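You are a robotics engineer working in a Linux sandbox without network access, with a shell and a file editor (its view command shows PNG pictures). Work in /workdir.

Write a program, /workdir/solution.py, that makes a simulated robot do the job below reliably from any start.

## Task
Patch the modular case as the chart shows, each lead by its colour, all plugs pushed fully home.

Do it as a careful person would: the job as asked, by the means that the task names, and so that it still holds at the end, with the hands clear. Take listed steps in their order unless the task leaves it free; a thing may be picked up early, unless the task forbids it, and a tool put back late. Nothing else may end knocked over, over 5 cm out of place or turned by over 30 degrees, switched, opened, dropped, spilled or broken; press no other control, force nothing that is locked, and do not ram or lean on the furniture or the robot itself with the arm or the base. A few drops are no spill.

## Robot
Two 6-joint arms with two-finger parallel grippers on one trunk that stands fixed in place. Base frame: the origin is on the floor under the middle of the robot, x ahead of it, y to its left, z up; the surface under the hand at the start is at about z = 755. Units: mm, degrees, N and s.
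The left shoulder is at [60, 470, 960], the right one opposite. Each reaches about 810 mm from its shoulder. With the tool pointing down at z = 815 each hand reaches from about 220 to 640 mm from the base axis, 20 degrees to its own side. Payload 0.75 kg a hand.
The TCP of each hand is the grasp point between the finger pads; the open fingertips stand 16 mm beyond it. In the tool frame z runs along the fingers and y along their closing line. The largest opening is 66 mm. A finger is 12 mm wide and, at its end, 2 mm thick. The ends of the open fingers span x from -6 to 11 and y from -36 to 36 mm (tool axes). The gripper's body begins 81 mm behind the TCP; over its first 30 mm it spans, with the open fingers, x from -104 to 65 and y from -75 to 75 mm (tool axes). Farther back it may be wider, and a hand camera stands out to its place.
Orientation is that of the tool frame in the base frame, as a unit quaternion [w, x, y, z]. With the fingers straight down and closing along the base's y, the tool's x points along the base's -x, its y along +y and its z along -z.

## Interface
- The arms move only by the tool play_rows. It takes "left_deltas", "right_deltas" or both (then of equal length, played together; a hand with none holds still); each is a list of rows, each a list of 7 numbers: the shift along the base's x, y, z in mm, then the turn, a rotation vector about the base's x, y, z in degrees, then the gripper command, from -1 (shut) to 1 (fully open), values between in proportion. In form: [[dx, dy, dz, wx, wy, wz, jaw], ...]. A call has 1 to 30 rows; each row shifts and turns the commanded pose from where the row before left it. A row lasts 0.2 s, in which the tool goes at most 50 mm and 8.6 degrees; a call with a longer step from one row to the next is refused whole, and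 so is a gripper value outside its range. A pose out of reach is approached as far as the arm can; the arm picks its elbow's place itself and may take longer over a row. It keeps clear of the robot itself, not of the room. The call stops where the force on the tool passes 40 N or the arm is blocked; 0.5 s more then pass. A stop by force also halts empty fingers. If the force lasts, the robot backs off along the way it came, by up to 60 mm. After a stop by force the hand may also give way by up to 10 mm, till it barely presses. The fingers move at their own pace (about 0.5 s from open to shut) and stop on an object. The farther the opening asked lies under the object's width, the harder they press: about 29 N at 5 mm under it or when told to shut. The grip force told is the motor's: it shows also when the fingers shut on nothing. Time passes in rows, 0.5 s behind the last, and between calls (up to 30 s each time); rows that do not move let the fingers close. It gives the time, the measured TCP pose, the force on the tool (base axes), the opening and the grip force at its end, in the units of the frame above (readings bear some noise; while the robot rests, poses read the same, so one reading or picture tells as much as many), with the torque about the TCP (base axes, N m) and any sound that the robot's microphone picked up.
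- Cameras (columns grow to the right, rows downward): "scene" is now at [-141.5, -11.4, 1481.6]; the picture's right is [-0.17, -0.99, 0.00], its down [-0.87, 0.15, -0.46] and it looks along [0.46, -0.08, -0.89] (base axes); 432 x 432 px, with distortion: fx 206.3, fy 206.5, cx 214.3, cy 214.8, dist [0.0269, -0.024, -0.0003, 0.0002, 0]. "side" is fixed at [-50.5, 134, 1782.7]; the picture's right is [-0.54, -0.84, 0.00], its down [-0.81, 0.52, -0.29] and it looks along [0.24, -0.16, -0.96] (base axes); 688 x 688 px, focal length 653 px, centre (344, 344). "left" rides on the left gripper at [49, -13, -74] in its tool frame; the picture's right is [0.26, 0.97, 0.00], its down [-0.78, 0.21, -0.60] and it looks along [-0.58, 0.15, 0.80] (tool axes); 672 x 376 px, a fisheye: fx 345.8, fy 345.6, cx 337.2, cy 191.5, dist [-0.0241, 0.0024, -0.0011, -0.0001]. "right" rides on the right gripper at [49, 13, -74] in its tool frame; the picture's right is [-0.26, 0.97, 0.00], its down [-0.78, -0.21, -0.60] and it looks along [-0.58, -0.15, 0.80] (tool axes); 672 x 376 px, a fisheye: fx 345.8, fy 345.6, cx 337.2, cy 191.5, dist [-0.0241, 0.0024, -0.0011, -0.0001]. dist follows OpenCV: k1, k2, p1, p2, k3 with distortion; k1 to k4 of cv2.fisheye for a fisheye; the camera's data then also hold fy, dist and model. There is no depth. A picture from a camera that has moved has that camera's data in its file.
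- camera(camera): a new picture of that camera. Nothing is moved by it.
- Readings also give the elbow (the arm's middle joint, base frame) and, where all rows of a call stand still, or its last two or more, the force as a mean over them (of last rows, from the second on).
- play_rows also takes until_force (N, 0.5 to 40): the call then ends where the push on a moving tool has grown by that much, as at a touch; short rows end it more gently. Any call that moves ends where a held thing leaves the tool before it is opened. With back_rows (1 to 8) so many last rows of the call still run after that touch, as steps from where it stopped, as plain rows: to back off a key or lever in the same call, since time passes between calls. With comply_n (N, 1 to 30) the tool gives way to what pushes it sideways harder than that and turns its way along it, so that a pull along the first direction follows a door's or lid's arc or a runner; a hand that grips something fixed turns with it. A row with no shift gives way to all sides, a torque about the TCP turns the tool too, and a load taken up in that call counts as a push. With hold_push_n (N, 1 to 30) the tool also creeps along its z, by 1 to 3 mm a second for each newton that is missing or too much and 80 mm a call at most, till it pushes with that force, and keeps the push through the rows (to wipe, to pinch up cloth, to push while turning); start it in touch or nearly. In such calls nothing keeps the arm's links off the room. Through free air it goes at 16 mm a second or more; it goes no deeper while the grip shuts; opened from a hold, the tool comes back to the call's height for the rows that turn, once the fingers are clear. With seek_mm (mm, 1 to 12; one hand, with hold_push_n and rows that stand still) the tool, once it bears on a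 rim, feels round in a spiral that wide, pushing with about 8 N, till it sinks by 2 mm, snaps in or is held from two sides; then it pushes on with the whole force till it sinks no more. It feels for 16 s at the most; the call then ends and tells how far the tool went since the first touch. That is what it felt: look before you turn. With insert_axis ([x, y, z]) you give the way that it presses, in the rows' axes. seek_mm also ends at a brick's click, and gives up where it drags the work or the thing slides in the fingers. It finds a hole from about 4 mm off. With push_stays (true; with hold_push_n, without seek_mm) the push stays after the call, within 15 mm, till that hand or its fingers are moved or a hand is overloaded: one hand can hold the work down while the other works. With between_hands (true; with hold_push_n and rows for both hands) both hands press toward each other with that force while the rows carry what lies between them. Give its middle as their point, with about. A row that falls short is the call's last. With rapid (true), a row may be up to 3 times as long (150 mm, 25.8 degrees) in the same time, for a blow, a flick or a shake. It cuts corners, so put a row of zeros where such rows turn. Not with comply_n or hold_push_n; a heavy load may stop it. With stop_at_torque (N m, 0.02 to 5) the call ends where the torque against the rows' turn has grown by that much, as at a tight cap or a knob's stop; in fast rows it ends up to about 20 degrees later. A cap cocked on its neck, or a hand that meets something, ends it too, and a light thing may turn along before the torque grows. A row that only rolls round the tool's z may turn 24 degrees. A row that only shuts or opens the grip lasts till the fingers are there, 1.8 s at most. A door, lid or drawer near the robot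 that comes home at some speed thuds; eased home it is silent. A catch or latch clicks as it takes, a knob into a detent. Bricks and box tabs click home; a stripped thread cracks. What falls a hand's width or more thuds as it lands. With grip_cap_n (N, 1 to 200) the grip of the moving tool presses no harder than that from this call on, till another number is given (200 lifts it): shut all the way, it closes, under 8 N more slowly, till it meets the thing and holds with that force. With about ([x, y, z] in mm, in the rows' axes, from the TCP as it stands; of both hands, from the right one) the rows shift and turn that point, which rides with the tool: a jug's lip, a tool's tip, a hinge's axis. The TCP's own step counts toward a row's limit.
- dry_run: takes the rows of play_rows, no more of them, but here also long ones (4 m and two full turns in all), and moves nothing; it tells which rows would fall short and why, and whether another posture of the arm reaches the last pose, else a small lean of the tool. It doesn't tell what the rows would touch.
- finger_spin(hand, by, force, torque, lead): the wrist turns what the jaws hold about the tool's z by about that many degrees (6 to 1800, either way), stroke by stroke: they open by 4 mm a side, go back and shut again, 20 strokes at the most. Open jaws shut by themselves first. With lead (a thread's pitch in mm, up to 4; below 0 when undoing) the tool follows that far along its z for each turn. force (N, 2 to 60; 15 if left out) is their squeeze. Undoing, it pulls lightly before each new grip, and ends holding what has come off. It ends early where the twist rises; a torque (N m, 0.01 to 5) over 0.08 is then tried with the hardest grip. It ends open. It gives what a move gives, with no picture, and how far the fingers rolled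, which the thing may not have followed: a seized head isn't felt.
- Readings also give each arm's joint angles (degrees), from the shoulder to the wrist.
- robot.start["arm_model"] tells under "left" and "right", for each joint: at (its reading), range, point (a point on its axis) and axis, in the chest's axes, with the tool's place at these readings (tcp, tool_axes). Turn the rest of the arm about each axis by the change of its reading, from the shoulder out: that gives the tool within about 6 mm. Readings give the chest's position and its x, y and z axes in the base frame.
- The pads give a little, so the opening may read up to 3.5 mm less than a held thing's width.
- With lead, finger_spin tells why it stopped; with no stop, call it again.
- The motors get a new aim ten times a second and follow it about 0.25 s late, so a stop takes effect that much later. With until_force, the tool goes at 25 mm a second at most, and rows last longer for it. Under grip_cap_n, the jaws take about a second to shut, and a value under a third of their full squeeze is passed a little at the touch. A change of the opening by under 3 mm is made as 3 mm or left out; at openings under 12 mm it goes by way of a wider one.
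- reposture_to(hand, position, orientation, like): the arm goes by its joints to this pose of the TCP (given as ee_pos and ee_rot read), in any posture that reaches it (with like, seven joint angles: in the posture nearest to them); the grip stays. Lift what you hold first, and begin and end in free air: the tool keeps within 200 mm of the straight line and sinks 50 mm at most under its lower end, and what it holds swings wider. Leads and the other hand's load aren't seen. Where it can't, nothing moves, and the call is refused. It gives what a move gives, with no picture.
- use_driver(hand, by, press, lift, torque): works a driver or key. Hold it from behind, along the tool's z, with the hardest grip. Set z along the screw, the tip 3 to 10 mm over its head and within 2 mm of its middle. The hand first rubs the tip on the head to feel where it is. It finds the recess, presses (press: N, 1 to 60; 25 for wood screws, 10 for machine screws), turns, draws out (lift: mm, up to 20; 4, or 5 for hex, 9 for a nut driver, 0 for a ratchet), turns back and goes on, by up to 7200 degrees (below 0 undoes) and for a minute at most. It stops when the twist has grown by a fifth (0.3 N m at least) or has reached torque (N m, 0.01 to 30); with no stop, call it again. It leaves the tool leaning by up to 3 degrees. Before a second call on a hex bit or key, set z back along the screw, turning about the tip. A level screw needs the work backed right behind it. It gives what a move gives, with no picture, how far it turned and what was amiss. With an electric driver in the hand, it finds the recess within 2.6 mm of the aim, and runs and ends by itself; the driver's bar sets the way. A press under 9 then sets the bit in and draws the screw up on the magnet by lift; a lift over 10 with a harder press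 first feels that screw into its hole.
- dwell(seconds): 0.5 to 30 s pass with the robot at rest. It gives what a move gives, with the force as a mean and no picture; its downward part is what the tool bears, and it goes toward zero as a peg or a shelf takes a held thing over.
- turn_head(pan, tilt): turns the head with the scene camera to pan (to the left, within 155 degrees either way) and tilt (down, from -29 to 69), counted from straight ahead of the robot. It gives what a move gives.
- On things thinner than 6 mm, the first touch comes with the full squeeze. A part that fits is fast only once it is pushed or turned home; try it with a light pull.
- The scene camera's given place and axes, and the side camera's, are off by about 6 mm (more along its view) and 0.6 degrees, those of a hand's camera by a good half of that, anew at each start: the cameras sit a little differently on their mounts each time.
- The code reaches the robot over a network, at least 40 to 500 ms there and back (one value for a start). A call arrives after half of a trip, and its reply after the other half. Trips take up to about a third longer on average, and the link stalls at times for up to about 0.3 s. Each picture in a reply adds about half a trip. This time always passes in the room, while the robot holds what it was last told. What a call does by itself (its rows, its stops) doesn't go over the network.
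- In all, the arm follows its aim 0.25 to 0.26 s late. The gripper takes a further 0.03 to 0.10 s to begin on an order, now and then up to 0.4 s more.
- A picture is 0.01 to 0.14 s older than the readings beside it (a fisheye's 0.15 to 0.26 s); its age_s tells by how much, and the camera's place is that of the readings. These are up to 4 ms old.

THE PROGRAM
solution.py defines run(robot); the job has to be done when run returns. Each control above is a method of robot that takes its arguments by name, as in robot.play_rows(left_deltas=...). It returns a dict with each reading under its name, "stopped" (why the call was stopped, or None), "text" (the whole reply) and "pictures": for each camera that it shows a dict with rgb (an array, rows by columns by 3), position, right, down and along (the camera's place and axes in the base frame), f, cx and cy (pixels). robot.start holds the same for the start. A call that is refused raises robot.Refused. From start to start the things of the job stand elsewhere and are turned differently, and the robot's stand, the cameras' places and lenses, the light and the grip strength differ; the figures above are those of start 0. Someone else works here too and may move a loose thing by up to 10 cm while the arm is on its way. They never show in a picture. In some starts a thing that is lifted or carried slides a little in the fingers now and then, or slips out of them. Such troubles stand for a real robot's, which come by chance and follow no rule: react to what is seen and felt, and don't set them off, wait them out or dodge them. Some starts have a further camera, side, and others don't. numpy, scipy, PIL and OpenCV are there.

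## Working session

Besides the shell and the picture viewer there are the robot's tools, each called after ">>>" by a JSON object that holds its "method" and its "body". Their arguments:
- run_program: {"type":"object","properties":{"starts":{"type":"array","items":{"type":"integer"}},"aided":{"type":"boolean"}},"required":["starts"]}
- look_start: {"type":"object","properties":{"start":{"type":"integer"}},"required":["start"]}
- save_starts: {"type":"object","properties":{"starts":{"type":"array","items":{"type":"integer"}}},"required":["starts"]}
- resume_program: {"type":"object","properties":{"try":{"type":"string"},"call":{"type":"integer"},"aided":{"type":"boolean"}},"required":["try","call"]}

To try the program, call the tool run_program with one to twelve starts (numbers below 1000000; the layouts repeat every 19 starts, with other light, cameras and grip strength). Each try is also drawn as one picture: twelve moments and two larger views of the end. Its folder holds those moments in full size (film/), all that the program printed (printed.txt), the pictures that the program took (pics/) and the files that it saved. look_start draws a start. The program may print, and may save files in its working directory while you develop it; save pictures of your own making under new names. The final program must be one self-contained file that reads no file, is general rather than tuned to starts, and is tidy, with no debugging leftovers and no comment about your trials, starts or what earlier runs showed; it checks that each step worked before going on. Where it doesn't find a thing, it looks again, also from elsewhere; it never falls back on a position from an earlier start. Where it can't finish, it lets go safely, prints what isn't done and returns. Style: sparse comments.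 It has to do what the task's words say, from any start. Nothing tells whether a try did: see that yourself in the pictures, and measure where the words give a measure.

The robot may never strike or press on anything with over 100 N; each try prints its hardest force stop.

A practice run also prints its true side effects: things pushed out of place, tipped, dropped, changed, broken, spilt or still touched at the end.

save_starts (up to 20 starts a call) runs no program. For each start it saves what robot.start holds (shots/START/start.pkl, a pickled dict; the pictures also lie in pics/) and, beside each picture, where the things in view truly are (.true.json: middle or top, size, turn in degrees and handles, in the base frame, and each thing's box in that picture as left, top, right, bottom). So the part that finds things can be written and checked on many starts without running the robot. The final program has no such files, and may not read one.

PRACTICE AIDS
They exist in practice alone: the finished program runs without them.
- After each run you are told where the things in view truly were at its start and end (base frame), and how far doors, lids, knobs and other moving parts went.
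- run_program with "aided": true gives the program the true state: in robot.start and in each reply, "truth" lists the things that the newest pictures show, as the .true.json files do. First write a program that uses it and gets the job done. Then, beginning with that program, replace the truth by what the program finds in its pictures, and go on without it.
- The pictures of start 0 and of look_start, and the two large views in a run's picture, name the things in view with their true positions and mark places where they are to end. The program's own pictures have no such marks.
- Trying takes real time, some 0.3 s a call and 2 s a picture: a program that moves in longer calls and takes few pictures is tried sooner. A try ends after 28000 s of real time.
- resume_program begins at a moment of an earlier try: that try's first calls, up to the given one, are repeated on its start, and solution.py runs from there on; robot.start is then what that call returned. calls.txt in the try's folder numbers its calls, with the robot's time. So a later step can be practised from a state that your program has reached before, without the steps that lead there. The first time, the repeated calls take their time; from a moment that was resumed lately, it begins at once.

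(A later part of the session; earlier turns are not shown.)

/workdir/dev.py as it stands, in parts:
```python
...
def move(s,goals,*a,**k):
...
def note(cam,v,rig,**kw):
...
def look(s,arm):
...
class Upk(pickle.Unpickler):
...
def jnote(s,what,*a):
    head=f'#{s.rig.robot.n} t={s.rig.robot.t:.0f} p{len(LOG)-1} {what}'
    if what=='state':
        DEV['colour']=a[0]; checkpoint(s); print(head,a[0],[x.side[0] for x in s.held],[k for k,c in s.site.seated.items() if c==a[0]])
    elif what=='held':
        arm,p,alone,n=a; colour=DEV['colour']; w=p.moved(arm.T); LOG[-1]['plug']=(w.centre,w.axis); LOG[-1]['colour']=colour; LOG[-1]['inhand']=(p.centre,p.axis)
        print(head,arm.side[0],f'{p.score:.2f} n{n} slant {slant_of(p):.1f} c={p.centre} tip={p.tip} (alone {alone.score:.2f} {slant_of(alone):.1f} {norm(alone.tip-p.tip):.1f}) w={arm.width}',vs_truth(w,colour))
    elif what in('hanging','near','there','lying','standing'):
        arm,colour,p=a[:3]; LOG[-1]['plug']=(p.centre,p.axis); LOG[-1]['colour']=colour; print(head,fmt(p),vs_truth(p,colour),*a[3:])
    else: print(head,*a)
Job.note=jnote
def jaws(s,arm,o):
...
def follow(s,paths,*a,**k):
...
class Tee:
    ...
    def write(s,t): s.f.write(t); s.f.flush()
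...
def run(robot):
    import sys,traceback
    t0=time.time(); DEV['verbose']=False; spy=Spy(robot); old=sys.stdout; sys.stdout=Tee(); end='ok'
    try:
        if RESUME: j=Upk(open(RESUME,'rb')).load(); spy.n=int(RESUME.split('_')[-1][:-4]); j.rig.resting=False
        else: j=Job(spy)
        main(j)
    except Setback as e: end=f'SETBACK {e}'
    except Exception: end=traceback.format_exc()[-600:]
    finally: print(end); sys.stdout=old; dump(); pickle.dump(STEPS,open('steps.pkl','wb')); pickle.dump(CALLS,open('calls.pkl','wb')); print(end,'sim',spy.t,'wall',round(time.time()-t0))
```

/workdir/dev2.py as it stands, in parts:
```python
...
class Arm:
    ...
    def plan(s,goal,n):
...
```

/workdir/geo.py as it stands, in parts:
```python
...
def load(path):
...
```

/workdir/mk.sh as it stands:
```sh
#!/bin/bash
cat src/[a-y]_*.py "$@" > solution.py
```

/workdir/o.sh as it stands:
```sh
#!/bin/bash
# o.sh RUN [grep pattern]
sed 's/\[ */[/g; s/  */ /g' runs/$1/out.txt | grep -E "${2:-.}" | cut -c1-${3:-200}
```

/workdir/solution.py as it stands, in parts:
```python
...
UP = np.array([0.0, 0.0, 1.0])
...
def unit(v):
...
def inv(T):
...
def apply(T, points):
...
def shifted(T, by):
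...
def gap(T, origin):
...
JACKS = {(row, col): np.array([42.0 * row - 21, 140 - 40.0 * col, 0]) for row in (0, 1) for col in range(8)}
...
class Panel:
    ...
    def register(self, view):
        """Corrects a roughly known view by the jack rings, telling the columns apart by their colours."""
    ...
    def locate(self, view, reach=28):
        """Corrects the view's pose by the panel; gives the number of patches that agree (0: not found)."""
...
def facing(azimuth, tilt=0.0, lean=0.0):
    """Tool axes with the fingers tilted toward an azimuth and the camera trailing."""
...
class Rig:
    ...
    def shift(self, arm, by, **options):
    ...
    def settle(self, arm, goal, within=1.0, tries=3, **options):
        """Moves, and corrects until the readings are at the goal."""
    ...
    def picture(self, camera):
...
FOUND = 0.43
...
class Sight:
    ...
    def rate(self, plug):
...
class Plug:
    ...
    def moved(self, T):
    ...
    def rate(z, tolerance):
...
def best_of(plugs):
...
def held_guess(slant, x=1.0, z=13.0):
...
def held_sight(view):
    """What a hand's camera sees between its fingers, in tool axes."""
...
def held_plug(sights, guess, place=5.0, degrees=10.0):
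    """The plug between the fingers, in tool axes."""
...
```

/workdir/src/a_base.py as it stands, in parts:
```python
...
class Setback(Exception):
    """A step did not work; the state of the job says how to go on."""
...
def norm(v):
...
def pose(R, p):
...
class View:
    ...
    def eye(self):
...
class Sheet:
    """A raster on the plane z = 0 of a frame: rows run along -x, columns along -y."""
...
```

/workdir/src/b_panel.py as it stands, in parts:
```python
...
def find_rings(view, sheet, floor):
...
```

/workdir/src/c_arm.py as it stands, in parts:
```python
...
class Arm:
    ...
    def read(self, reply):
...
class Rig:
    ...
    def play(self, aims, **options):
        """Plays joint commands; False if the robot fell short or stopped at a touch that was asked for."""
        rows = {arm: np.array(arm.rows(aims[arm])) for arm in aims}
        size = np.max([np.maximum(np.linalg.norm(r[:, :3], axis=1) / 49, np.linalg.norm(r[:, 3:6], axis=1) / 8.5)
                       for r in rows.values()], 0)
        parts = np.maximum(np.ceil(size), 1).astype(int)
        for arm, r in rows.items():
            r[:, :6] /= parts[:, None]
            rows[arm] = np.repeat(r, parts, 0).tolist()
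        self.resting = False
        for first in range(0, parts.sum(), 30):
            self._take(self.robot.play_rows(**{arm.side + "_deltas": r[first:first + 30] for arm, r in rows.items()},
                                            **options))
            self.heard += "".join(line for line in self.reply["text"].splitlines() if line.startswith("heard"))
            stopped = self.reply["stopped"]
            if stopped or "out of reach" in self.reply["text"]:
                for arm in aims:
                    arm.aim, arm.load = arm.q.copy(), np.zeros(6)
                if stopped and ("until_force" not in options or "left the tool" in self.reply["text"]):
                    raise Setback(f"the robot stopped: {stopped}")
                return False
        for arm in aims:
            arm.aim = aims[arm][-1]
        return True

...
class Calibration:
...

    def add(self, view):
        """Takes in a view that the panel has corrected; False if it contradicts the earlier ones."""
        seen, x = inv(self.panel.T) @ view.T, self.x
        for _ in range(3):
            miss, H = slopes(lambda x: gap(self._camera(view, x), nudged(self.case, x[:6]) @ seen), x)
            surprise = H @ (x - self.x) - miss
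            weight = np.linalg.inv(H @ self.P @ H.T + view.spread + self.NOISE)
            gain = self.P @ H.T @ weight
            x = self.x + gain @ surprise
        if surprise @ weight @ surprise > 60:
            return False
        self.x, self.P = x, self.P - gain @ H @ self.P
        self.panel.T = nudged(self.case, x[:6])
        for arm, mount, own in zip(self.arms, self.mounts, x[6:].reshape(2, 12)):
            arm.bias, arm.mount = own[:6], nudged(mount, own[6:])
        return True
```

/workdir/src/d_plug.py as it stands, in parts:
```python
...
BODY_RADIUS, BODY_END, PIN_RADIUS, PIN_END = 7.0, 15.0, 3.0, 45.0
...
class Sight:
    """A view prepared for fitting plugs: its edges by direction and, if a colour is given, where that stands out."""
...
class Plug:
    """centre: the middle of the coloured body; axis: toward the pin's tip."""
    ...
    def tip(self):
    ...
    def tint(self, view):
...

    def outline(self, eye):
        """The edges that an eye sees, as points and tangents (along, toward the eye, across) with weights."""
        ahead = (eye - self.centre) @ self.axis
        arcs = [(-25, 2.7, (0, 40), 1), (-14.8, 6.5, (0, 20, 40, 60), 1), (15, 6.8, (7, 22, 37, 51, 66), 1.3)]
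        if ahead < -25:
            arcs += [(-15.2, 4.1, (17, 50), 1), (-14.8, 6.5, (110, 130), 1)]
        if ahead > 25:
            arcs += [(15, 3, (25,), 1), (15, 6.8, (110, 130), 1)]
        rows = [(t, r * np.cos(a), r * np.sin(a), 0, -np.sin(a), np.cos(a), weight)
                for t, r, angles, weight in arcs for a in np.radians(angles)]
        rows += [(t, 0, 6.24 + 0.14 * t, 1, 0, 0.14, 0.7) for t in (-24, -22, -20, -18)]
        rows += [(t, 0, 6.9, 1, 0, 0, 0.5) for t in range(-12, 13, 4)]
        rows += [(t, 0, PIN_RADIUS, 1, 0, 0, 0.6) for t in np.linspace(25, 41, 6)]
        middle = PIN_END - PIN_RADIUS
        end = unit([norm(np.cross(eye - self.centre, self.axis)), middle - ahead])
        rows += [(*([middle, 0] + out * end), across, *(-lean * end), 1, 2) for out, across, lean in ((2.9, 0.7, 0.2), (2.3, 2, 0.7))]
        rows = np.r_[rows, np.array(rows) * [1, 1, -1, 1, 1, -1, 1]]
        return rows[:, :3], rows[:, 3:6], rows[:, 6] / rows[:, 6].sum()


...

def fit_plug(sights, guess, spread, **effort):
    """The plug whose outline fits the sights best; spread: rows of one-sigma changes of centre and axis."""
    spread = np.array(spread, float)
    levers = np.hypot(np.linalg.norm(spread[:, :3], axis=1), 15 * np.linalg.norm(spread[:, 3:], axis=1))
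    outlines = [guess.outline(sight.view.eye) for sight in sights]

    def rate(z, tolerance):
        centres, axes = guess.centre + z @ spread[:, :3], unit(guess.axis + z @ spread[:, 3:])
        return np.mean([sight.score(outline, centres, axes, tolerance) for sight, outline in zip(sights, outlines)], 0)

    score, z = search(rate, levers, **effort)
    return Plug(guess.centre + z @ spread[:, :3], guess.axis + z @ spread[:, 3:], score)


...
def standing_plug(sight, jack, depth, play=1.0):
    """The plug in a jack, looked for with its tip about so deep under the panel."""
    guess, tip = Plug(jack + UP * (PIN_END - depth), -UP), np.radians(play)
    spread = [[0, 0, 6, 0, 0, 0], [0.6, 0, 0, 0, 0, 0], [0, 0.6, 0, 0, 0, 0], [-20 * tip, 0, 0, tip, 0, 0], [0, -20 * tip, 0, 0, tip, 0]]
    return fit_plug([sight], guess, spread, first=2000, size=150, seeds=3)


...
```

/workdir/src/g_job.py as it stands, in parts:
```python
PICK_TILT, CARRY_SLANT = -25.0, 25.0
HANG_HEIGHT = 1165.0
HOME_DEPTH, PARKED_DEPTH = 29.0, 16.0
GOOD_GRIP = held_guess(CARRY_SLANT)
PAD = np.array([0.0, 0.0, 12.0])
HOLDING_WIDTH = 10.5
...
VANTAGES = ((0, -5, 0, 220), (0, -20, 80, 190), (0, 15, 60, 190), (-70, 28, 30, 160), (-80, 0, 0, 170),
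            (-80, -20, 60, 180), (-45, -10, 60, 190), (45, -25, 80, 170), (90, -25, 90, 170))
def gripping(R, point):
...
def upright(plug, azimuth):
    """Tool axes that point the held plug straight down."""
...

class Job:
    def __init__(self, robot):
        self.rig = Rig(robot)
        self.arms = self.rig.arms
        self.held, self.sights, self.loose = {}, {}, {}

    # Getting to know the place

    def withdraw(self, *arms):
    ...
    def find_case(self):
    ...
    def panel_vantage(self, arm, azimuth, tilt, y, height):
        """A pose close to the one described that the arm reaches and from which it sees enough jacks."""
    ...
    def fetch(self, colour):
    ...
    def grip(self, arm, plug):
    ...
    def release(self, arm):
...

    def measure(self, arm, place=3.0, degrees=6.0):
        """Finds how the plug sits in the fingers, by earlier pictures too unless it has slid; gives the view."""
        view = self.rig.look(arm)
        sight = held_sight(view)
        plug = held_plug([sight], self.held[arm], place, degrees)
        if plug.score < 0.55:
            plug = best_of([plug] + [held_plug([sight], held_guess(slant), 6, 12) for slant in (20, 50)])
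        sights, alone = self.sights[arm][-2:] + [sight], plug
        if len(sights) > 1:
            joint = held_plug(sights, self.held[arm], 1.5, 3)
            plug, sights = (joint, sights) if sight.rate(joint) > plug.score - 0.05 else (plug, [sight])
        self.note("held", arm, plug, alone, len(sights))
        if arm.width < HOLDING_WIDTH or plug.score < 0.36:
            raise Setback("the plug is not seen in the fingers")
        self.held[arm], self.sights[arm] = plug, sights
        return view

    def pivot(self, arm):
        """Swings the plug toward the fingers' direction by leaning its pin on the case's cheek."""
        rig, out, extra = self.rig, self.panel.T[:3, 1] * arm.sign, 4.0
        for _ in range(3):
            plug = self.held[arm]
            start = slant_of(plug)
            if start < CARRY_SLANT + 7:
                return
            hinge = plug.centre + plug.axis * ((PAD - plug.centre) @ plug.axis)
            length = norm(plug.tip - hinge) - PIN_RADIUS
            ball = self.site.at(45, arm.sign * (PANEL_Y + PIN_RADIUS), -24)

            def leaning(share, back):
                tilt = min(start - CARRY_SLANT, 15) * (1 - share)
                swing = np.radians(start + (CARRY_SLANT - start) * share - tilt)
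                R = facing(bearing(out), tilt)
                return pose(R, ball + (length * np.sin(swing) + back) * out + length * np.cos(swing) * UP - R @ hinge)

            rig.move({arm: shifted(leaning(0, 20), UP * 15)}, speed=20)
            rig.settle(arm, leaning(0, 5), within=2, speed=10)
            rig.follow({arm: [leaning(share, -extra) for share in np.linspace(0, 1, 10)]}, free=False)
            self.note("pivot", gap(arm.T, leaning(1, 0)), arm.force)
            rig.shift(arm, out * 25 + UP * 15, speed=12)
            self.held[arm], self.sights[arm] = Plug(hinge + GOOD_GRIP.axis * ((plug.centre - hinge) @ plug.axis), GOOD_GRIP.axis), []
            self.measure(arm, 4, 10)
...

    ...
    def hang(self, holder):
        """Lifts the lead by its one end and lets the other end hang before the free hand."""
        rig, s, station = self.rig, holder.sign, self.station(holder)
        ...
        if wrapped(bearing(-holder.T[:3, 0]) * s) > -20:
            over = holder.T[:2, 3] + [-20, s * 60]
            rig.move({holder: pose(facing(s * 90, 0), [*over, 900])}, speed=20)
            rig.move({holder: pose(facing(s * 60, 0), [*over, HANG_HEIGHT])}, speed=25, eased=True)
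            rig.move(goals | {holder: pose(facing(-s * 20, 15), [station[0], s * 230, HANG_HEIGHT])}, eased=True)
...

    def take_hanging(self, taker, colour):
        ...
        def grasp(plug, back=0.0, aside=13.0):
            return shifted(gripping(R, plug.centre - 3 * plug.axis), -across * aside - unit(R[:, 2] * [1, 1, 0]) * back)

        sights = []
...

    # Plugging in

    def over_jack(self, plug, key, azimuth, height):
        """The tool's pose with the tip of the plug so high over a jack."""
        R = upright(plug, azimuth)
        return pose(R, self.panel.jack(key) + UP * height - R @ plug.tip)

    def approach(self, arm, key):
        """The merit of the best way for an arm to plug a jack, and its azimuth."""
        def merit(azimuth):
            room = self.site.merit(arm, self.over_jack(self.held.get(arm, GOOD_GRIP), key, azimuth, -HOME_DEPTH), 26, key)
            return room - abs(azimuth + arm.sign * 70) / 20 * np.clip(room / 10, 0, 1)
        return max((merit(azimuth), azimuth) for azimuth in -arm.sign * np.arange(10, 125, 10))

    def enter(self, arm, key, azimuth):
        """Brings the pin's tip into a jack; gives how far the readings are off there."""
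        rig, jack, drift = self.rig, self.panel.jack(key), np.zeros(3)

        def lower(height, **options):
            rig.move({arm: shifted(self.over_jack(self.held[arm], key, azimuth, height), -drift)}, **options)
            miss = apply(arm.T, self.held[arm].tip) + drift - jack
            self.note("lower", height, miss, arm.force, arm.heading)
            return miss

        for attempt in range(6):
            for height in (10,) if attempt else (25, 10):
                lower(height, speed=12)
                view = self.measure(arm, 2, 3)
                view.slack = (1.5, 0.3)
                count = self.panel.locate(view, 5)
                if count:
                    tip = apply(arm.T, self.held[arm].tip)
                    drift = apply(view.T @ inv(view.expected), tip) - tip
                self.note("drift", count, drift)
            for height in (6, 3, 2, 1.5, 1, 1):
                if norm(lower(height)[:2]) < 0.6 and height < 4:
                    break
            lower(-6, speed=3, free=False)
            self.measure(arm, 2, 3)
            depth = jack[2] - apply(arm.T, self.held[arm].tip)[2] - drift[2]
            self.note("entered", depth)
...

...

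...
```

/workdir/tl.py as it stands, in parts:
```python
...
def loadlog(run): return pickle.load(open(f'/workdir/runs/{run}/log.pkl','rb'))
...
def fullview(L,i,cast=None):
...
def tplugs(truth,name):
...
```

View /workdir/v/a.png

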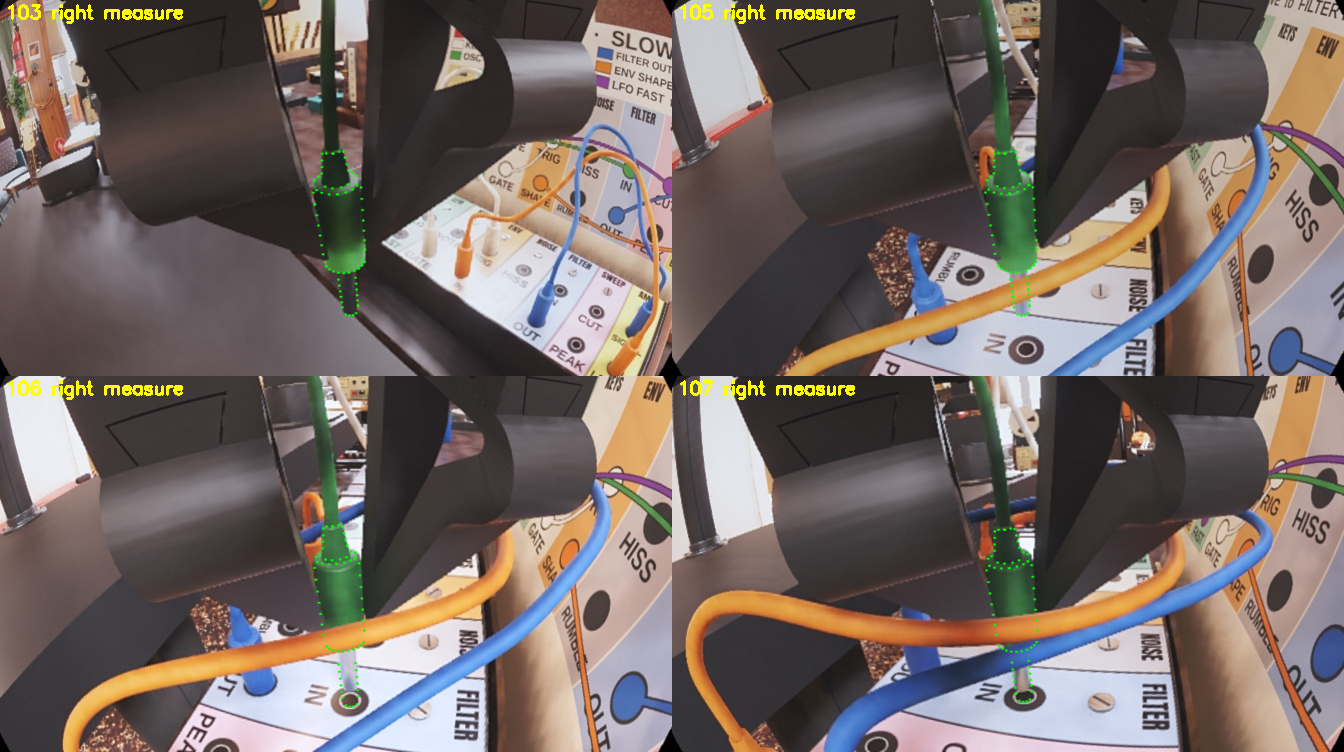

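```bash
cd /workdir && cp -r src src_016 && python3 - <<'E'
s=open('src/c_arm.py').read()
s=s.replace('''            if stopped or "out of reach" in self.reply["text"]:
                for arm in aims:
                    arm.aim, arm.load = arm.q.copy(), np.zeros(6)
                if stopped and ("until_force" not in options or "left the tool" in self.reply["text"]):
                    raise Setback(f"the robot stopped: {stopped}")
                return False
''','''            if stopped or "out of reach" in self.reply["text"]:
                for arm in aims:
                    if stopped or not arm.load.any():
                        arm.aim, arm.load = arm.q.copy(), np.zeros(6)
                if stopped:
                    raise Setback(f"the robot {stopped.split(';')[0]}")
                return False
''').replace('"""Plays joint commands; False if the robot fell short or stopped at a touch that was asked for."""','"""Plays joint commands; False if the robot fell short."""')
s=s.replace('''        if surprise @ weight @ surprise > 60:''','''        if surprise @ weight @ surprise > 60:''')
s=s.replace('''    def add(self, view):
''','''    def loosen(self, T):
        """Forgets where the case was, but for its height and level; it is now about at T."""
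        self.case, self.panel.T, self.x[:6] = T, T, 0
        self.P[:6], self.P[:, :6] = 0, 0
        self.P[:6, :6] = np.diag(np.square([40, 40, 0.5, 0.05, 0.05, 8]))

    def add(self, view):
''')
open('src/c_arm.py','w').write(s)

s=open('src/d_plug.py').read()
s=s.replace('''    def outline(self, eye):''','''    def outline(self, eye, pin=True):''')
s=s.replace('''        rows = np.r_[rows, np.array(rows) * [1, 1, -1, 1, 1, -1, 1]]
''','''        rows = np.array([row for row in rows if pin or row[0] <= BODY_END])
        rows = np.r_[rows, rows * [1, 1, -1, 1, 1, -1, 1]]
''')
s=s.replace('def fit_plug(sights, guess, spread, **effort):','def fit_plug(sights, guess, spread, pin=True, **effort):').replace('outlines = [guess.outline(sight.view.eye) for sight in sights]','outlines = [guess.outline(sight.view.eye, pin) for sight in sights]')
s=s.replace('return fit_plug([sight], guess, spread, first=2000, size=150, seeds=3)','return fit_plug([sight], guess, spread, pin=False, first=2000, size=150, seeds=3)')
open('src/d_plug.py','w').write(s)
E
cat > t28.py <<'E'
from tl import *
for run in ('016_start0','016_start7','016_start3','016_start10','016_start8'):
    L=loadlog(run)
    for i,e in enumerate(L):
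        if e['name'].endswith(('/insert','/unplug')) and 'plug' in e:
            p=Plug(*e['plug']); v=fullview(L,i); col=e['colour']
            jack=np.r_[p.centre[:2],L[0].get('z',806.)]
            T=min(tplugs(e['truth'],col),key=lambda t:norm(t[0]-p.centre),default=None)
            s=Sight(v,col); q=standing_plug(s,jack,24); 
            o=[standing_plug(s,jack+d,24).score for d in ([42,0,0],[-42,0,0],[0,40,0],[0,-40,0])]
            print(run,i,col,round(q.score,2),'depth',round(806-q.tip[2],1),'true',T and 841-T[0][2],'tint',q.tint(v),'others',np.array(o))
E
python3 t28.py
```

```text
016_start0 37 orange 0.58 depth 31.1 true 29.0 tint [0.45 0.78] others [0.28 0.24 0.28 0.2 ]
016_start0 42 orange 0.61 depth 30.1 true 29.0 tint [0.38 0.93] others [0.28 0.21 0.22 0.24]
016_start0 60 white 0.4 depth 28.9 true 29.0 tint [0.06 0.04] others [0.28 0.34 0.29 0.18]
016_start0 65 white 0.31 depth 28.7 true 29.0 tint [ 0.01 -0.02] others [0.29 0.23 0.2  0.25]
016_start0 86 blue 0.58 depth 30.2 true 29.0 tint [-0.29 -0.54] others [0.22 0.2  0.25 0.14]
016_start0 91 blue 0.62 depth 31.0 true 29.0 tint [-0.34 -0.66] others [0.27 0.18 0.16 0.26]
016_start7 40 orange 0.68 depth 15.8 true 12.0 tint [0.45 0.62] others [0.25 0.19 0.29 0.2 ]
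016_start7 45 orange 0.58 depth 31.8 true 29.0 tint [0.44 0.88] others [0.22 0.22 0.47 0.28]
016_start7 46 orange 0.49 depth 13.7 true 12.0 tint [0.46 0.9 ] others [0.3  0.21 0.3  0.36]
```

```bash
cd /workdir && python3 sh.py 016_start0 "[60,65]" 2 1
```

```text
123
```

View /workdir/v/a.png

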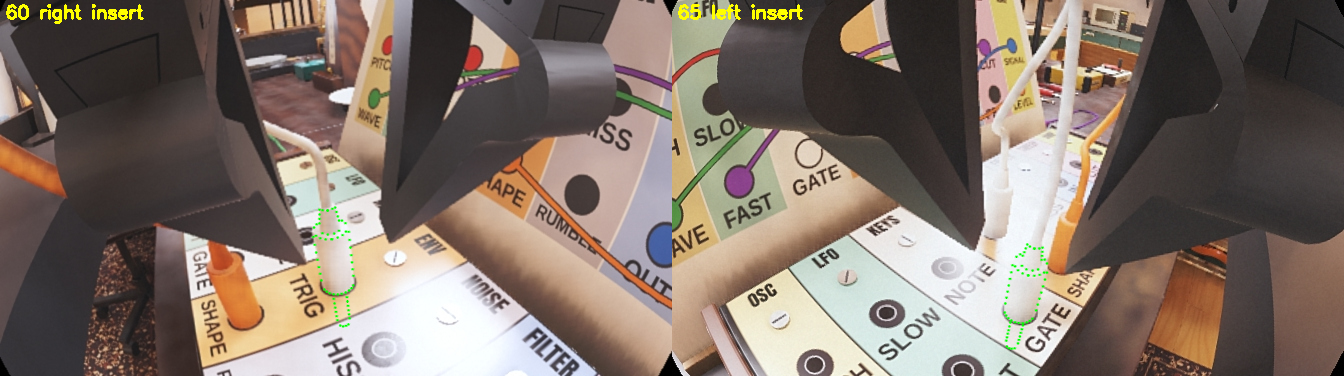

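```bash
cd /workdir && cat > t28.py <<'E'
from tl import *
def ring(v,jack):
    f=find_rings(v,Sheet(pose(np.eye(3),jack),(-16,16),(-16,16),0.5),-1)[1]
    return round(float(f.max()),2) if len(f) else -1
for run in ('016_start0','016_start7'):
    L=loadlog(run)
    for i,e in enumerate(L):
        if e['name'].endswith(('/insert','/unplug')) and 'plug' in e:
            p=Plug(*e['plug']); v=fullview(L,i); col=e['colour']
            jack=np.r_[p.centre[:2],807.]
            s=Sight(v); q=standing_plug(s,jack,24); D=([42,0,0],[-42,0,0],[0,40,0],[0,-40,0])
            o=[standing_plug(s,jack+d,24).score for d in D]
            print(run,i,col,round(q.score,2),'depth',round(807-q.tip[2],1),'others',np.array(o),'ring',ring(v,jack),[ring(v,jack+d) for d in D])
E
python3 t28.py
```

```text
016_start0 37 orange 0.65 depth 31.9 others [0.42 0.23 0.23 0.26] ring 0.76 [0.88, 0.0, 0.0, -1]
016_start0 42 orange 0.61 depth 31.0 others [0.39 0.27 0.31 0.28] ring 0.76 [0.92, -1, -1, 0.0]
016_start0 60 white 0.56 depth 30.1 others [0.3  0.56 0.4  0.29] ring 0.31 [0.47, 0.72, 0.41, 0.36]
016_start0 65 white 0.46 depth 30.3 others [0.42 0.25 0.23 0.55] ring 0.53 [0.89, 0.0, 0.0, 0.4]
016_start0 86 blue 0.62 depth 31.0 others [0.24 0.61 0.35 0.24] ring 0.77 [0.24, 0.73, 0.48, 0.0]
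016_start0 91 blue 0.66 depth 31.7 others [0.37 0.25 0.23 0.37] ring 0.77 [0.85, -0.0, 0.0, 0.21]
016_start7 40 orange 0.7 depth 16.8 others [0.24 0.25 0.22 0.3 ] ring 0.61 [-1, -0.0, 0.0, 0.3]
016_start7 45 orange 0.6 depth 32.7 others [0.36 0.27 0.44 0.24] ring 0.72 [0.96, -1, 0.64, 0.0]
016_start7 46 orange 0.51 depth 14.3 others [0.39 0.29 0.33 0.38] ring 0.74 [0.97, -1, 0.48, -0.0]
```

```bash
cd /workdir && python3 - <<'E'
s=open('src/g_job.py').read()
head=s[:s.index('    # Plugging in')]
head=head.replace('''HOME_DEPTH, PARKED_DEPTH = 29.0, 16.0
GOOD_GRIP = held_guess(CARRY_SLANT)
''','''HOME_DEPTH, PARKED_DEPTH = 30.0, 16.0
GOOD_GRIP = held_guess(CARRY_SLANT)
ON_SHOULDER = held_guess(CARRY_SLANT, 9.8, 31.1)  # a plug with the fingertips on the top of its body
''')
head=head.replace('''        self.held, self.sights, self.loose = {}, {}, {}
''','''        self.held, self.sights, self.loose = {}, {}, {}
        self.home, self.laid = set(), set()
''')
a=head.index('    def measure(self'); b=head.index('    def pivot(')
head=head[:a]+'''    def measure(self, arm, place=3.0, degrees=6.0, doubt=0.05):
        """Finds how the plug sits in the fingers, by earlier pictures too unless it has clearly slid; gives the view."""
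        view = self.rig.look(arm)
        sight = held_sight(view)
        plug = held_plug([sight], self.held[arm], place, degrees)
        if plug.score < 0.55:
            plug = best_of([plug] + [held_plug([sight], held_guess(slant), 6, 12) for slant in (20, 50)])
        sights, alone = self.sights[arm][-3:] + [sight], plug
        if len(sights) > 1:
            joint = held_plug(sights, self.held[arm], 1.5, 3)
            plug, sights = (joint, sights) if sight.rate(joint) > plug.score - doubt else (plug, [sight])
        self.note("held", arm, plug, alone, len(sights), sight.rate(plug))
        if arm.width < HOLDING_WIDTH or plug.score < 0.36:
            raise Setback("the plug is not seen in the fingers")
        self.held[arm], self.sights[arm] = plug, sights
        return view

'''+head[b:]
head=head.replace('rig.move({holder: pose(facing(s * 60, 0), [*over, HANG_HEIGHT])}','rig.move({holder: pose(facing(s * 60, -10), [*over, HANG_HEIGHT])}')
head=head.replace('''            return shifted(gripping(R, plug.centre - 3 * plug.axis), -across * aside - unit(R[:, 2] * [1, 1, 0]) * back)
''','''            return shifted(gripping(R, plug.centre - 3 * plug.axis), unit(R[:, 2] * [1, 1, 0]) * (2.5 - back) - across * aside)
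''')
tail='''    # Plugging in

    def approach(self, arm, key, plug=None):
        """The merit of the best way for an arm to plug a jack, and its azimuth."""
        plug, mouth = plug or self.held.get(arm, GOOD_GRIP), self.panel.jack(key)

        def merit(azimuth):
            room = self.site.merit(arm, over(mouth, -HOME_DEPTH, plug, azimuth), 26, key)
            return room - abs(azimuth + arm.sign * 70) / 20 * np.clip(room / 10, 0, 1)
        return max((merit(azimuth), azimuth) for azimuth in -arm.sign * np.arange(10, 125, 10))

    def sight_jack(self, view, key):
        """Where a jack is by the readings of the arm that took the view; None if the panel isn't where it was."""
        view.slack = (1.5, 0.3)
        count = self.panel.locate(view, 5)
        self.note("panel", count, apply(view.expected @ inv(view.T), self.panel.jack(key)) - self.panel.jack(key))
        return apply(view.expected @ inv(view.T), self.panel.jack(key)) if count else None

    def check_case(self, arm):
        """Looks at the panel from above, and finds the case anew if it has been moved."""
        for vantage in VANTAGES[3:6] + VANTAGES[:3]:
            T = self.panel_vantage(arm, *vantage)
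            if T is None:
                continue
            self.rig.move({arm: T}, speed=20)
            view = self.rig.look(arm)
            if self.panel.locate(view) or self.panel.register(view):
                self.note("case", gap(view.T, view.expected))
                if not self.calibration.add(view):
                    self.calibration.loosen(view.expected @ inv(view.T) @ self.panel.T)
                    view.T = view.expected
                    if not (self.panel.locate(view) and self.calibration.add(view)):
                        continue
                return
        self.calibration.loosen(shifted(T := self.find_case().T, UP * (self.panel.T[2, 3] - T[2, 3])))
        raise Setback("the panel was not where it had been")

    def push(self, arm, plug, mouth, azimuth, deepest, force, hardest):
        """Pushes a plug down its jack, harder where it sticks; True if it snapped home."""
        rig, rig.heard = self.rig, ""

        def depth():
            return mouth[2] - apply(arm.T, plug.tip)[2]

        def aim_at(deep, push):
            done = rig.follow({arm: [over(mouth, -deep, plug, azimuth)] * 2}, free=False, push=push)
            self.note("push", round(deep), push, apply(arm.T, plug.tip) - mouth, arm.force, rig.heard)
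            return done

        while force <= hardest and depth() < deepest and "snap" not in rig.heard:
            before = depth()
            if not aim_at(before + 3, force):
                break
            force += 3 * (depth() - before < 2)
        if "snap" in rig.heard:
            aim_at(depth() + 1, min(force + 3, hardest + 3))
        if deepest > PARKED_DEPTH:
            aim_at(depth(), 0)
        return "snap" in rig.heard

    def enter(self, arm, key, azimuth):
        """Brings the pin into a jack; gives where the jack is by the arm's readings."""
        rig = self.rig

        def lower(height, **options):
            rig.move({arm: over(mouth, height, self.held[arm], azimuth)}, **options)
            miss = apply(arm.T, self.held[arm].tip) - mouth
            self.note("lower", height, miss, arm.force, arm.heading)
            return miss

        mouth = self.sight_jack(self.measure(arm, 2, 4), key)
        seen = mouth is not None
        mouth = mouth if seen else self.panel.jack(key)
        for height in (30, 10):
            lower(height, speed=12)
            nearer = self.sight_jack(self.measure(arm, 2, 3, doubt=0.12), key)
            if nearer is not None:
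                mouth, seen = nearer, True
        if not seen:
            lower(CARRY_HEIGHT, speed=12)
            self.check_case(arm)
            mouth = self.panel.jack(key)
            for height in (CARRY_HEIGHT, 10):
                lower(height, speed=15)
        for height in (6, 3, 2, 1.5, 1, 1):
            if norm(lower(height)[:2]) < 0.6 and height < 4:
                break
        if lower(-6, speed=3, free=False)[2] < -1.5:
            self.push(arm, self.held[arm], mouth, azimuth, 11, 2, 5)
        self.measure(arm, 2, 3, doubt=0.08)
        miss = apply(arm.T, self.held[arm].tip) - mouth
        self.note("entered", miss)
        if miss[2] > -7 or norm(miss[:2]) > 4:
            rig.shift(arm, UP * 25, speed=8, free=False)
            raise Setback("the pin did not go into its jack")
        return mouth

    def insert(self, arm, colour, key, home=True):
        rig, jack = self.rig, self.panel.jack(key)
        merit, azimuth = self.approach(arm, key)
        self.note("insert", arm.side, colour, key, azimuth, merit, home)
        other, goals = rig.other(arm), {arm: over(jack, CARRY_HEIGHT, self.held[arm], azimuth)}
        if other in self.held:
            goals[other] = pose(facing(-other.sign * 65, 26), [self.panel.T[0, 3] - 125, jack[1] + other.sign * 150, 915])
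        rig.move(goals, speed=20)
        mouth = self.enter(arm, key, azimuth)
        plug, self.site.seated[key] = self.held.pop(arm), colour
        self.laid.discard(colour)
        snapped = self.push(arm, plug, mouth, azimuth, *((HOME_DEPTH + 5, 5, 11) if home else (PARKED_DEPTH + 0.1, 2, 5)))
        self.release(arm)
        rig.shift(arm, -arm.T[:3, 2] * 45, speed=10)
        if home:
            self.press_home(arm, key, azimuth, snapped)
        self.leave(arm, key, azimuth)

    # Plugs that stand in jacks

    def visit(self, arm, key):
        """Brings the open fingers to just behind the plug in a jack; gives the azimuth."""
        azimuth = self.approach(arm, key)[1]
        T, arm.opening = over(self.panel.jack(key), -HOME_DEPTH, GOOD_GRIP, azimuth), 26
        self.rig.move({arm: shifted(T, -T[:3, 2] * 170)})
        self.rig.move({arm: shifted(T, -T[:3, 2] * 55)}, speed=15)
        return azimuth

    def inspect(self, arm, key, depth):
        """Where a jack is by the arm's readings, and how deep its plug is seen to sit (None: not seen)."""
        view, jack, colour = self.rig.look(arm), self.panel.jack(key), self.site.seated[key]
        mouth = self.sight_jack(view, key)
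        plug = standing_plug(Sight(view, None if colour == "white" else colour), jack, depth, 2)
        self.note("standing", arm, colour, plug, plug.tip - jack)
        if mouth is None:
            mouth = np.r_[plug.centre[:2], jack[2]] if plug.score > FOUND else jack
        return mouth, (jack[2] - plug.tip[2] if plug.score > FOUND else None)

    def press_home(self, arm, key, azimuth, snapped=False):
        """Presses on the plug's shoulder, with the fingers shut round its neck, until it is home."""
        rig, pressed = self.rig, 0
        while True:
            mouth, depth = self.inspect(arm, key, 26)
            if (snapped and depth is None) or (depth is not None and depth > HOME_DEPTH - 2 and (snapped or pressed)):
                return self.home.add(key)
            if pressed == 2:
                raise Setback("the plug did not go home")
            T = over(mouth, 3 - (depth or PARKED_DEPTH), ON_SHOULDER, azimuth)
            rig.move({arm: shifted(T, UP * 5)}, speed=8)
            rig.settle(arm, T, speed=8, tries=2)
            rig.jaws(arm, 0)
            self.note("neck", arm.width, gap(arm.T, T))
            if arm.width < 1.5:
                del self.site.seated[key]
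                raise Setback("the plug is not in its jack")
            snapped, pressed = self.push(arm, ON_SHOULDER, mouth, azimuth, HOME_DEPTH + 8, 8, 29), pressed + 1
            self.release(arm)
            rig.move({arm: shifted(T, -T[:3, 2] * 30)}, speed=10)

    def leave(self, arm, key, azimuth):
        """Takes the hand away; once both ends are in, it first draws the loop to the front, clear of the jacks."""
        rig, jack, colour = self.rig, self.panel.jack(key), self.site.seated[key]
        ends = [other for other, c in self.site.seated.items() if c == colour and other != key]
        if ends and colour not in self.laid:
            R, span = facing(azimuth, CARRY_SLANT), self.panel.jack(ends[0]) - jack
            T = gripping(R, jack + UP * 55 + unit(R[:, 2] * [1, 1, 0]) * 12)
            rig.move({arm: T}, speed=10)
            rig.move({arm: shifted(T, unit(span) * 25 - self.panel.T[:3, 0] * 85)}, speed=12)
            self.laid.add(colour)
            self.note("laid", arm.force)
        rig.shift(arm, -arm.T[:3, 2] * 120, speed=20)
        self.withdraw(arm)

    def unplug(self, arm, key):
        rig = self.rig
        azimuth = self.visit(arm, key)
        expected = HOME_DEPTH if key in self.home else PARKED_DEPTH
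        mouth, depth = self.inspect(arm, key, expected)
        T = over(mouth, -(depth or expected), GOOD_GRIP, azimuth)
        for back in (10, 3, 0):
            rig.move({arm: shifted(T, -T[:3, 2] * back)}, speed=8)
        colour = self.site.seated.pop(key)
        self.home.discard(key)
        self.grip(arm, GOOD_GRIP.moved(T))
        for lift in (10, 20, 30, 40):
            rig.move({arm: shifted(T, UP * lift)}, speed=5, free=False)
        rig.move({arm: shifted(T, UP * (CARRY_HEIGHT + expected))}, speed=15)
        self.measure(arm)

    # One lead

    def spare_jack(self, keys):
        """A free jack that both arms reach, in which one can leave a plug for the other."""
        def merit(key):
            far = max(norm(JACKS[key] - JACKS[other]) for other in keys)
            return min(*(self.approach(arm, key, GOOD_GRIP)[0] for arm in self.arms), 12) - far / 60
        return max((key for key in JACKS if key not in self.site.seated and key not in keys), key=merit)

    def handiest(self, keys):
        """The free arm that best reaches these jacks."""
        return max((arm for arm in self.arms if arm not in self.held), key=lambda arm: min(self.approach(arm, key)[0] for key in keys))

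    def advance(self, colour, keys):
        """Takes the next step for a lead, by where its two ends are."""
        placed = [key for key, c in self.site.seated.items() if c == colour]
        parked = [key for key in placed if key not in keys]
        todo = sorted((key for key in keys if key not in placed), key=lambda key: key[1])
        holders = [arm for arm in self.arms if arm in self.held]
        loose = 2 - len(holders) - len(placed)
        if loose == 2:
            self.fetch(colour)
        elif loose == 1 and holders:
            self.pivot(holders[0])
            self.hang(holders[0])
            self.take_hanging(self.rig.other(holders[0]), colour)
        elif loose == 1:
            self.unplug(self.handiest(placed), placed[0])
        elif holders:
            if len(holders) < len(todo):
                todo = [max(todo, key=lambda key: (self.approach(holders[0], key)[0] > 2, norm(JACKS[key] - JACKS[parked[0]])))]
            merit, arm, key = min(((self.approach(arm, key)[0], arm, key) for arm, key in zip(holders, todo)), key=lambda plan: plan[0])
            self.insert(arm, colour, *((key, True) if merit > 2 else (self.spare_jack(keys), False)))
        elif parked:
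            self.unplug(self.handiest(parked[:1] + todo[:1]), parked[0])
        else:
            key = next(key for key in keys if key not in self.home)
            arm = self.handiest([key])
            azimuth = self.visit(arm, key)
            self.press_home(arm, key, azimuth)
            self.leave(arm, key, azimuth)

    def recover(self):
        """Gets the hands into free air and finds out what they still hold."""
        rig = self.rig
        for arm in self.arms:
            if arm.load.any():
                rig.move({arm: arm.T}, free=False)
            if arm not in self.held or arm.width < HOLDING_WIDTH:
                self.release(arm)
            rig.shift(arm, UP * max(self.panel.T[2, 3] + CARRY_HEIGHT + 55 - arm.T[2, 3], 0), speed=12)
        for arm in self.arms:
            if arm not in self.held:
                self.withdraw(arm)

    def patch(self, colour, keys):
        setbacks = 0
        while not self.home.issuperset(keys):
            self.note("state", colour, keys)
            try:
                self.advance(colour, keys)
            except Setback as setback:
                print(f"{colour} lead: {setback}")
                setbacks += 1
                if setbacks > 4:
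                    raise
                self.recover()
        self.note("done", colour)

    def work(self, marked):
        def turn_to_go(colour):
            return sum(row for row, _ in marked[colour]), norm(np.subtract(*(JACKS[key] for key in marked[colour])))
        for colour in sorted(marked, key=turn_to_go):
            self.patch(colour, marked[colour])
'''
head=head.replace('''class Job:''','''def over(mouth, height, plug, azimuth):
    """The tool's pose with the tip of its plug so high over a jack."""
    R = upright(plug, azimuth)
    return pose(R, mouth + UP * height - R @ plug.tip)


class Job:''').replace('HANG_HEIGHT = 1165.0','HANG_HEIGHT, CARRY_HEIGHT = 1165.0, 70.0')
head=head.replace('''            over = holder.T[:2, 3] + [-20, s * 60]''','''            spot = holder.T[:2, 3] + [-20, s * 60]''').replace('[*over,','[*spot,')
open('src/g_job.py','w').write(head+tail)

s=open('dev.py').read()
s=s.replace("arm,p,alone,n=a;","arm,p,alone,n,own=a;").replace("(alone {alone.score:.2f}","(own {own:.2f} alone {alone.score:.2f}")
s=s.replace("    else: print(head,*a)","""    elif what=='done':
        v=s.rig.picture('scene'); note('scene',v,s.rig)
        print(head,a[0],[(t['name'].split()[0],[round(x) for x in apply(inv(s.panel.T),t['centre'])],round(t['top_z']-806)) for t in DEV['truth'] or [] if t['name'].endswith('modular lead') and t['name'].split()[0] in s.site.seated.values()],[t['centre'][2] for t in DEV['truth'] or [] if t['name']==a[0]+' modular plug'])
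    else: print(head,*a)""")
s=s.replace("""        if RESUME: j=Upk(open(RESUME,'rb')).load(); spy.n=int(RESUME.split('_')[-1][:-4]); j.rig.resting=False
""","""        if RESUME and robot.start['time']>1:
            for path in RESUME:
                j=Upk(open(path,'rb')).load()
                if abs(j.rig.reply['time']-robot.start['time'])<1.5: break
            spy.n=int(path.split('_')[-1][:-4]); j.rig.resting=False
            if not hasattr(j,'home'): j.home=set(j.site.seated); j.laid=set()
""")
open('dev.py','w').write(s)
E
cat > e16.py <<'E'
RESUME=['/workdir/runs/016_start10/ck_121.pkl','/workdir/runs/016_start0/ck_146.pkl']
def main(j):
    j.patch('orange',j.marked['orange'])
    a=j.rig.right; j.rig.move({a:j.panel_vantage(a,-70,28,30,200)}); j.rig.look(a)
E
./mk.sh dev.py e16.py; python3 -c "import ast;ast.parse(open('solution.py').read())"; ls runs/016_start10/ck*
```

```text
runs/016_start10/ck_121.pkl
runs/016_start10/ck_65.pkl
runs/016_start10/ck_80.pkl
```

>>> {"method": "resume_program", "body": {"try": "016_start10", "call": 121, "aided": true}}

```text
start 10: the program ran to its end; ended at 355 s after 137 calls; force stops 1, the hardest at 44 N; side effects: none; picture: runs/017_start10/film.png
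truly, at the start (base frame, mm): red modular lead middle [452.0, 293.0, 758.0]; red modular plug middle [412.0, 193.0, 762.0], turned 32.0 degrees; red modular plug middle [447.0, 185.0, 762.0], turned 160.0 degrees; white modular lead middle [434.0, -397.0, 758.0]; white modular plug middle [410.0, -292.0, 762.0], turned 127.0 degrees; white modular plug middle [446.0, -291.0, 762.0], turned 8.0 degrees; green modular lead middle [508.0, 315.0, 758.0]; green modular plug middle [488.0, 209.0, 762.0], turned 11.0 degrees; green modular plug middle [524.0, 208.0, 762.0], turned 165.0 degrees; blue modular lead middle [505.0, -437.0, 758.0]; blue modular plug middle [487.0, -335.0, 762.0], turned 7.0 degrees; blue modular plug middle [524.0, -327.0, 762.0], turned 161.0 degrees; orange modular lead middle [584.0, 315.0, 758.0]; orange modular plug middle [566.0, 209.0, 762.0], turned 12.0 degrees; orange modular plug middle [602.0, 208.0, 762.0], turned 173.0 degrees; purple modular lead middle [584.0, -417.0, 758.0]
truly, at the end (base frame, mm): red modular lead middle [452.0, 293.0, 758.0]; red modular plug middle [412.0, 193.0, 762.0], turned 32.0 degrees; red modular plug middle [447.0, 185.0, 762.0], turned 160.0 degrees; white modular lead middle [434.0, -397.0, 758.0]; white modular plug middle [410.0, -292.0, 762.0], turned 127.0 degrees; white modular plug middle [446.0, -291.0, 762.0], turned 8.0 degrees; green modular lead middle [508.0, 315.0, 758.0]; green modular plug middle [488.0, 209.0, 762.0], turned 166.0 degrees; green modular plug middle [523.0, 208.0, 762.0], turned 167.0 degrees; blue modular lead middle [505.0, -437.0, 758.0]; blue modular plug middle [487.0, -335.0, 762.0], turned 7.0 degrees; blue modular plug middle [524.0, -327.0, 762.0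], turned 161.0 degrees; orange modular lead middle [362.0, -112.0, 883.0]; orange modular plug middle [386.0, -201.0, 812.0], turned -38.0 degrees; orange modular plug middle [402.0, -42.0, 812.0], turned 92.0 degrees; purple modular lead middle [584.0, -417.0, 758.0]
SETBACK the lead was not found sim 355.4 wall 218
```

```bash
cd /workdir && ./o.sh 017_start10 "." 175 | grep -v " lower " | head -70
```

```text
#121 t=0 p-1 state orange ['l', 'r'] []
#121 t=0 p-1 insert left orange (0, 3) -70 18.434371337463176 True
#124 t=170 p0 held l 0.63 n1 slant 29.6 c=[1. 0.2 13.2] tip=[23.2 0.3 52.3] (own 0.63 alone 0.63 29.6 0.0) w=12.5 | T z=902 err=[2. 1.1 -1.7] tilt 1.9/1 dir 1.9
#124 t=170 p0 panel 18 [0. -0.1 0.6]
#127 t=172 p1 held l 0.64 n2 slant 29.6 c=[0.9 0.3 13.4] tip=[23.1 0.3 52.6] (own 0.66 alone 0.66 29.6 0.1) w=12.5 | T z=874 err=[2.5 0.7 -0.9] tilt 0.2/1 dir 0.2
#127 t=172 p1 panel 17 [-0.5 -0.4 0.6]
#130 t=175 p2 held l 0.65 n3 slant 29.9 c=[0.7 0.4 13.7] tip=[23.1 0.3 52.8] (own 0.66 alone 0.66 30.1 0.2) w=12.5 | T z=852 err=[2.3 0.4 -1.1] tilt 0.4/1 dir 0.4
#130 t=175 p2 panel 15 [-0.3 -0.4 0.5]
#134 t=180 p2 push 6 2 [0.3 0.6 -7.7] [3.6 -4.9 4.8] 
#135 t=181 p2 push 11 2 [0.1 0.8 -10.4] [-3.2 4.3 7. ] 
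#136 t=182 p2 push 13 2 [0.4 0. -11.5] [-3.9 6.6 6.6] 
#138 t=183 p3 held l 0.62 n4 slant 29.9 c=[0.7 0.4 13.9] tip=[23.1 0.3 52.8] (own 0.53 alone 0.56 25.0 2.6) w=12.5 | T z=832 err=[2.5 1.1 -2. ] tilt 0.0/2
#138 t=183 p3 entered [0.4 -0. -11.5]
#139 t=185 p3 push 15 5 [0.6 -0.4 -14.2] [8.3 -9.6 11.8] 
#140 t=186 p3 push 17 5 [0.6 -0.6 -14.3] [3.5 -3.2 11.2] 
#141 t=187 p3 push 17 8 [0.5 -0.6 -16.9] [2.2 -2.2 13.5] 
#142 t=188 p3 push 20 8 [0.5 -0.7 -17. ] [5.9 -5.8 16.1] 
#143 t=189 p3 push 20 11 [1. -0.8 -18.5] [8.6 -8.9 18.8] 
#144 t=190 p3 push 19 0 [0.9 -0.4 -18.4] [-0.3 0.3 -1.4] 
#148 t=194 p4 panel 13 [-0.3 0. 0.5]
#148 t=194 p4 standing [0.63 c=[424.9 -40.5 832.4] ax=[-0.0, 0.0, -1.0]] | T z=825 err=[2.9 1.5 -2.6] tilt 0.2/1 dir 1.8 [0.4 -1. -18.6]
#152 t=199 p4 neck 6.1 [1. -1.6 -0.5 -0.3 -0.1 -0.1]
#153 t=200 p4 push 19 8 [0.6 -1.2 -16.5] [11.8 -15.3 10.2] 
#154 t=201 p4 push 19 11 [1. -1.3 -18.4] [10.4 -14.2 22.5] 
#155 t=202 p4 push 21 14 [1. -1.2 -19.4] [1.7 -5.3 20.1] 
#156 t=203 p4 push 22 17 [1. -1.3 -19.9] [-4.1 2.8 22.9] 
#157 t=204 p4 push 23 20 [0.8 -1. -21. ] [7. -11.8 29.2] 
#158 t=205 p4 push 24 23 [0.6 -0.7 -23. ] [5.1 -11.2 30.8] 
#159 t=206 p4 push 26 26 [0.2 1.4 -27. ] [8. -12.2 34.2] 
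 >>#160 ['heard: snap']
#160 t=207 p4 push 30 26 [-0.4 1.9 -30.4] [5.2 -8.4 34.2] heard: snap
 >>#161 ['stopped in row 2 (left hand): the force on the tool passed its limit at 44 N (the readings are from after the stop); the commanded pose is now the measured one']
orange lead: the robot stopped in row 2 (left hand): the force on the tool passed its limit at 44 N (the readings are from after the stop)
#165 t=216 p4 state orange ['r'] [(0, 3)]
#165 t=216 p4 insert right orange (0, 7) 70 19.606502466180586 True
#168 t=219 p5 held r 0.67 n1 slant 25.6 c=[0.7 0.1 15.2] tip=[20.2 0.9 55.7] (own 0.67 alone 0.67 25.6 0.0) w=12.8 | T z=906 err=[2.8 2.6 -0.8] tilt 0.5/1 dir 1.6
#168 t=219 p5 panel 21 [0.1 0. 0.2]
#171 t=222 p6 held r 0.66 n2 slant 25.8 c=[0.7 0.1 15.2] tip=[20.2 0.9 55.7] (own 0.66 alone 0.66 26.2 0.2) w=12.8 | T z=874 err=[3. 2.8 -1.2] tilt 0.4/0 dir 0.4
#171 t=222 p6 panel 15 [0.2 -0. 0.4]
#174 t=224 p7 held r 0.66 n3 slant 25.8 c=[0.6 0.1 15.2] tip=[20.2 0.9 55.7] (own 0.65 alone 0.65 26.4 0.2) w=12.8 | T z=853 err=[2.6 2.8 -1.3] tilt 0.3/0 dir 0.3
#174 t=224 p7 panel 12 [0.2 -0. 0.3]
#178 t=229 p7 push 9 2 [0.1 0.7 -9.7] [1.4 0.1 5.3] 
#179 t=230 p7 push 13 2 [0.4 0.6 -11.8] [2.3 0.1 8.8] 
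#181 t=231 p8 held r 0.64 n4 slant 25.7 c=[0.6 0.1 15.2] tip=[20.2 0.9 55.7] (own 0.57 alone 0.63 22.7 1.6) w=12.8 | T z=831 err=[2.6 3.2 -1.4] tilt 0.3/0 dir 0.3
#181 t=231 p8 entered [0.4 0.7 -11.8]
#182 t=233 p8 push 15 5 [-0.1 -0.1 -16.6] [3.4 0.8 8.5] 
#183 t=234 p8 push 20 5 [0.6 -0.2 -19.2] [1.9 0.8 14.3] 
#184 t=235 p8 push 22 5 [1.3 1. -19.4] [0.2 -1. 16.2] 
#185 t=236 p8 push 22 8 [1.1 0.9 -19.7] [-1. -0.5 16.3] 
#186 t=237 p8 push 23 11 [0.9 0.8 -20.2] [0.6 2.7 19.3] 
#187 t=238 p8 push 20 0 [0.6 0.8 -20.3] [-8.9 -3. 2.6] 
#191 t=242 p9 panel 15 [0.3 0.1 0.1]
#191 t=242 p9 standing [0.64 c=[433.5 -199.2 831. ] ax=[-0.0, 0.02, -1.0]] | T z=822 err=[2.4 2.9 -1. ] tilt 0.9/0 dir 0.9 [0.3 0.7 -20.1]
#195 t=247 p9 neck 6.1 [0.9 1. -0.1 0.4 -0.2 0.3]
#196 t=248 p9 push 20 8 [2. 2. -18.] [0.6 0.6 17.3] 
#197 t=249 p9 push 21 11 [1.2 0.4 -20.9] [3.4 3.4 18.8] 
#198 t=250 p9 push 24 11 [0.5 0.4 -24.3] [3. 0.9 19.6] 
 >>#199 ['heard: snap']
#199 t=252 p9 push 27 11 [0.8 1. -27.6] [3.2 0.1 21.6] heard: snap
#200 t=252 p9 push 29 14 [0.8 1.2 -27.6] [13.1 7.5 14. ] heard: snap
#201 t=254 p9 push 28 0 [0.2 0.6 -27.6] [4.9 3. -8.5] heard: snap
#205 t=258 p10 panel 16 [0.1 0.1 0.1]
#205 t=258 p10 standing [0.65 c=[433. -199.5 820. ] ax=[-0.01, -0.02, -1.0]] | T z=812 err=[1.9 2.3 -2. ] tilt 1.2/1 dir 1.2 [-0.6 -1.1 -31.1]
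#207 t=263 p10 laid [12.7 6.5 -3.7]
#209 t=266 p10 state orange [] [(0, 3), (0, 7)]
#213 t=272 p11 panel 0 [0. 0. -0.]
#213 t=272 p11 standing [0.23 c=[422.4 -38.4 812. ] ax=[0.07, -0.06, -1.0]] | T z=812 err=[21.2 3. -9.9] tilt 5.5/0 dir 6.2 [1.4 -1.7 -38.8]
#216 t=276 p11 neck 0.0 [-3.1 3.8 0.3 0.4 0.3 0.3]
orange lead: the plug is not in its jack
#222 t=286 p11 state orange [] [(0, 7)]
```

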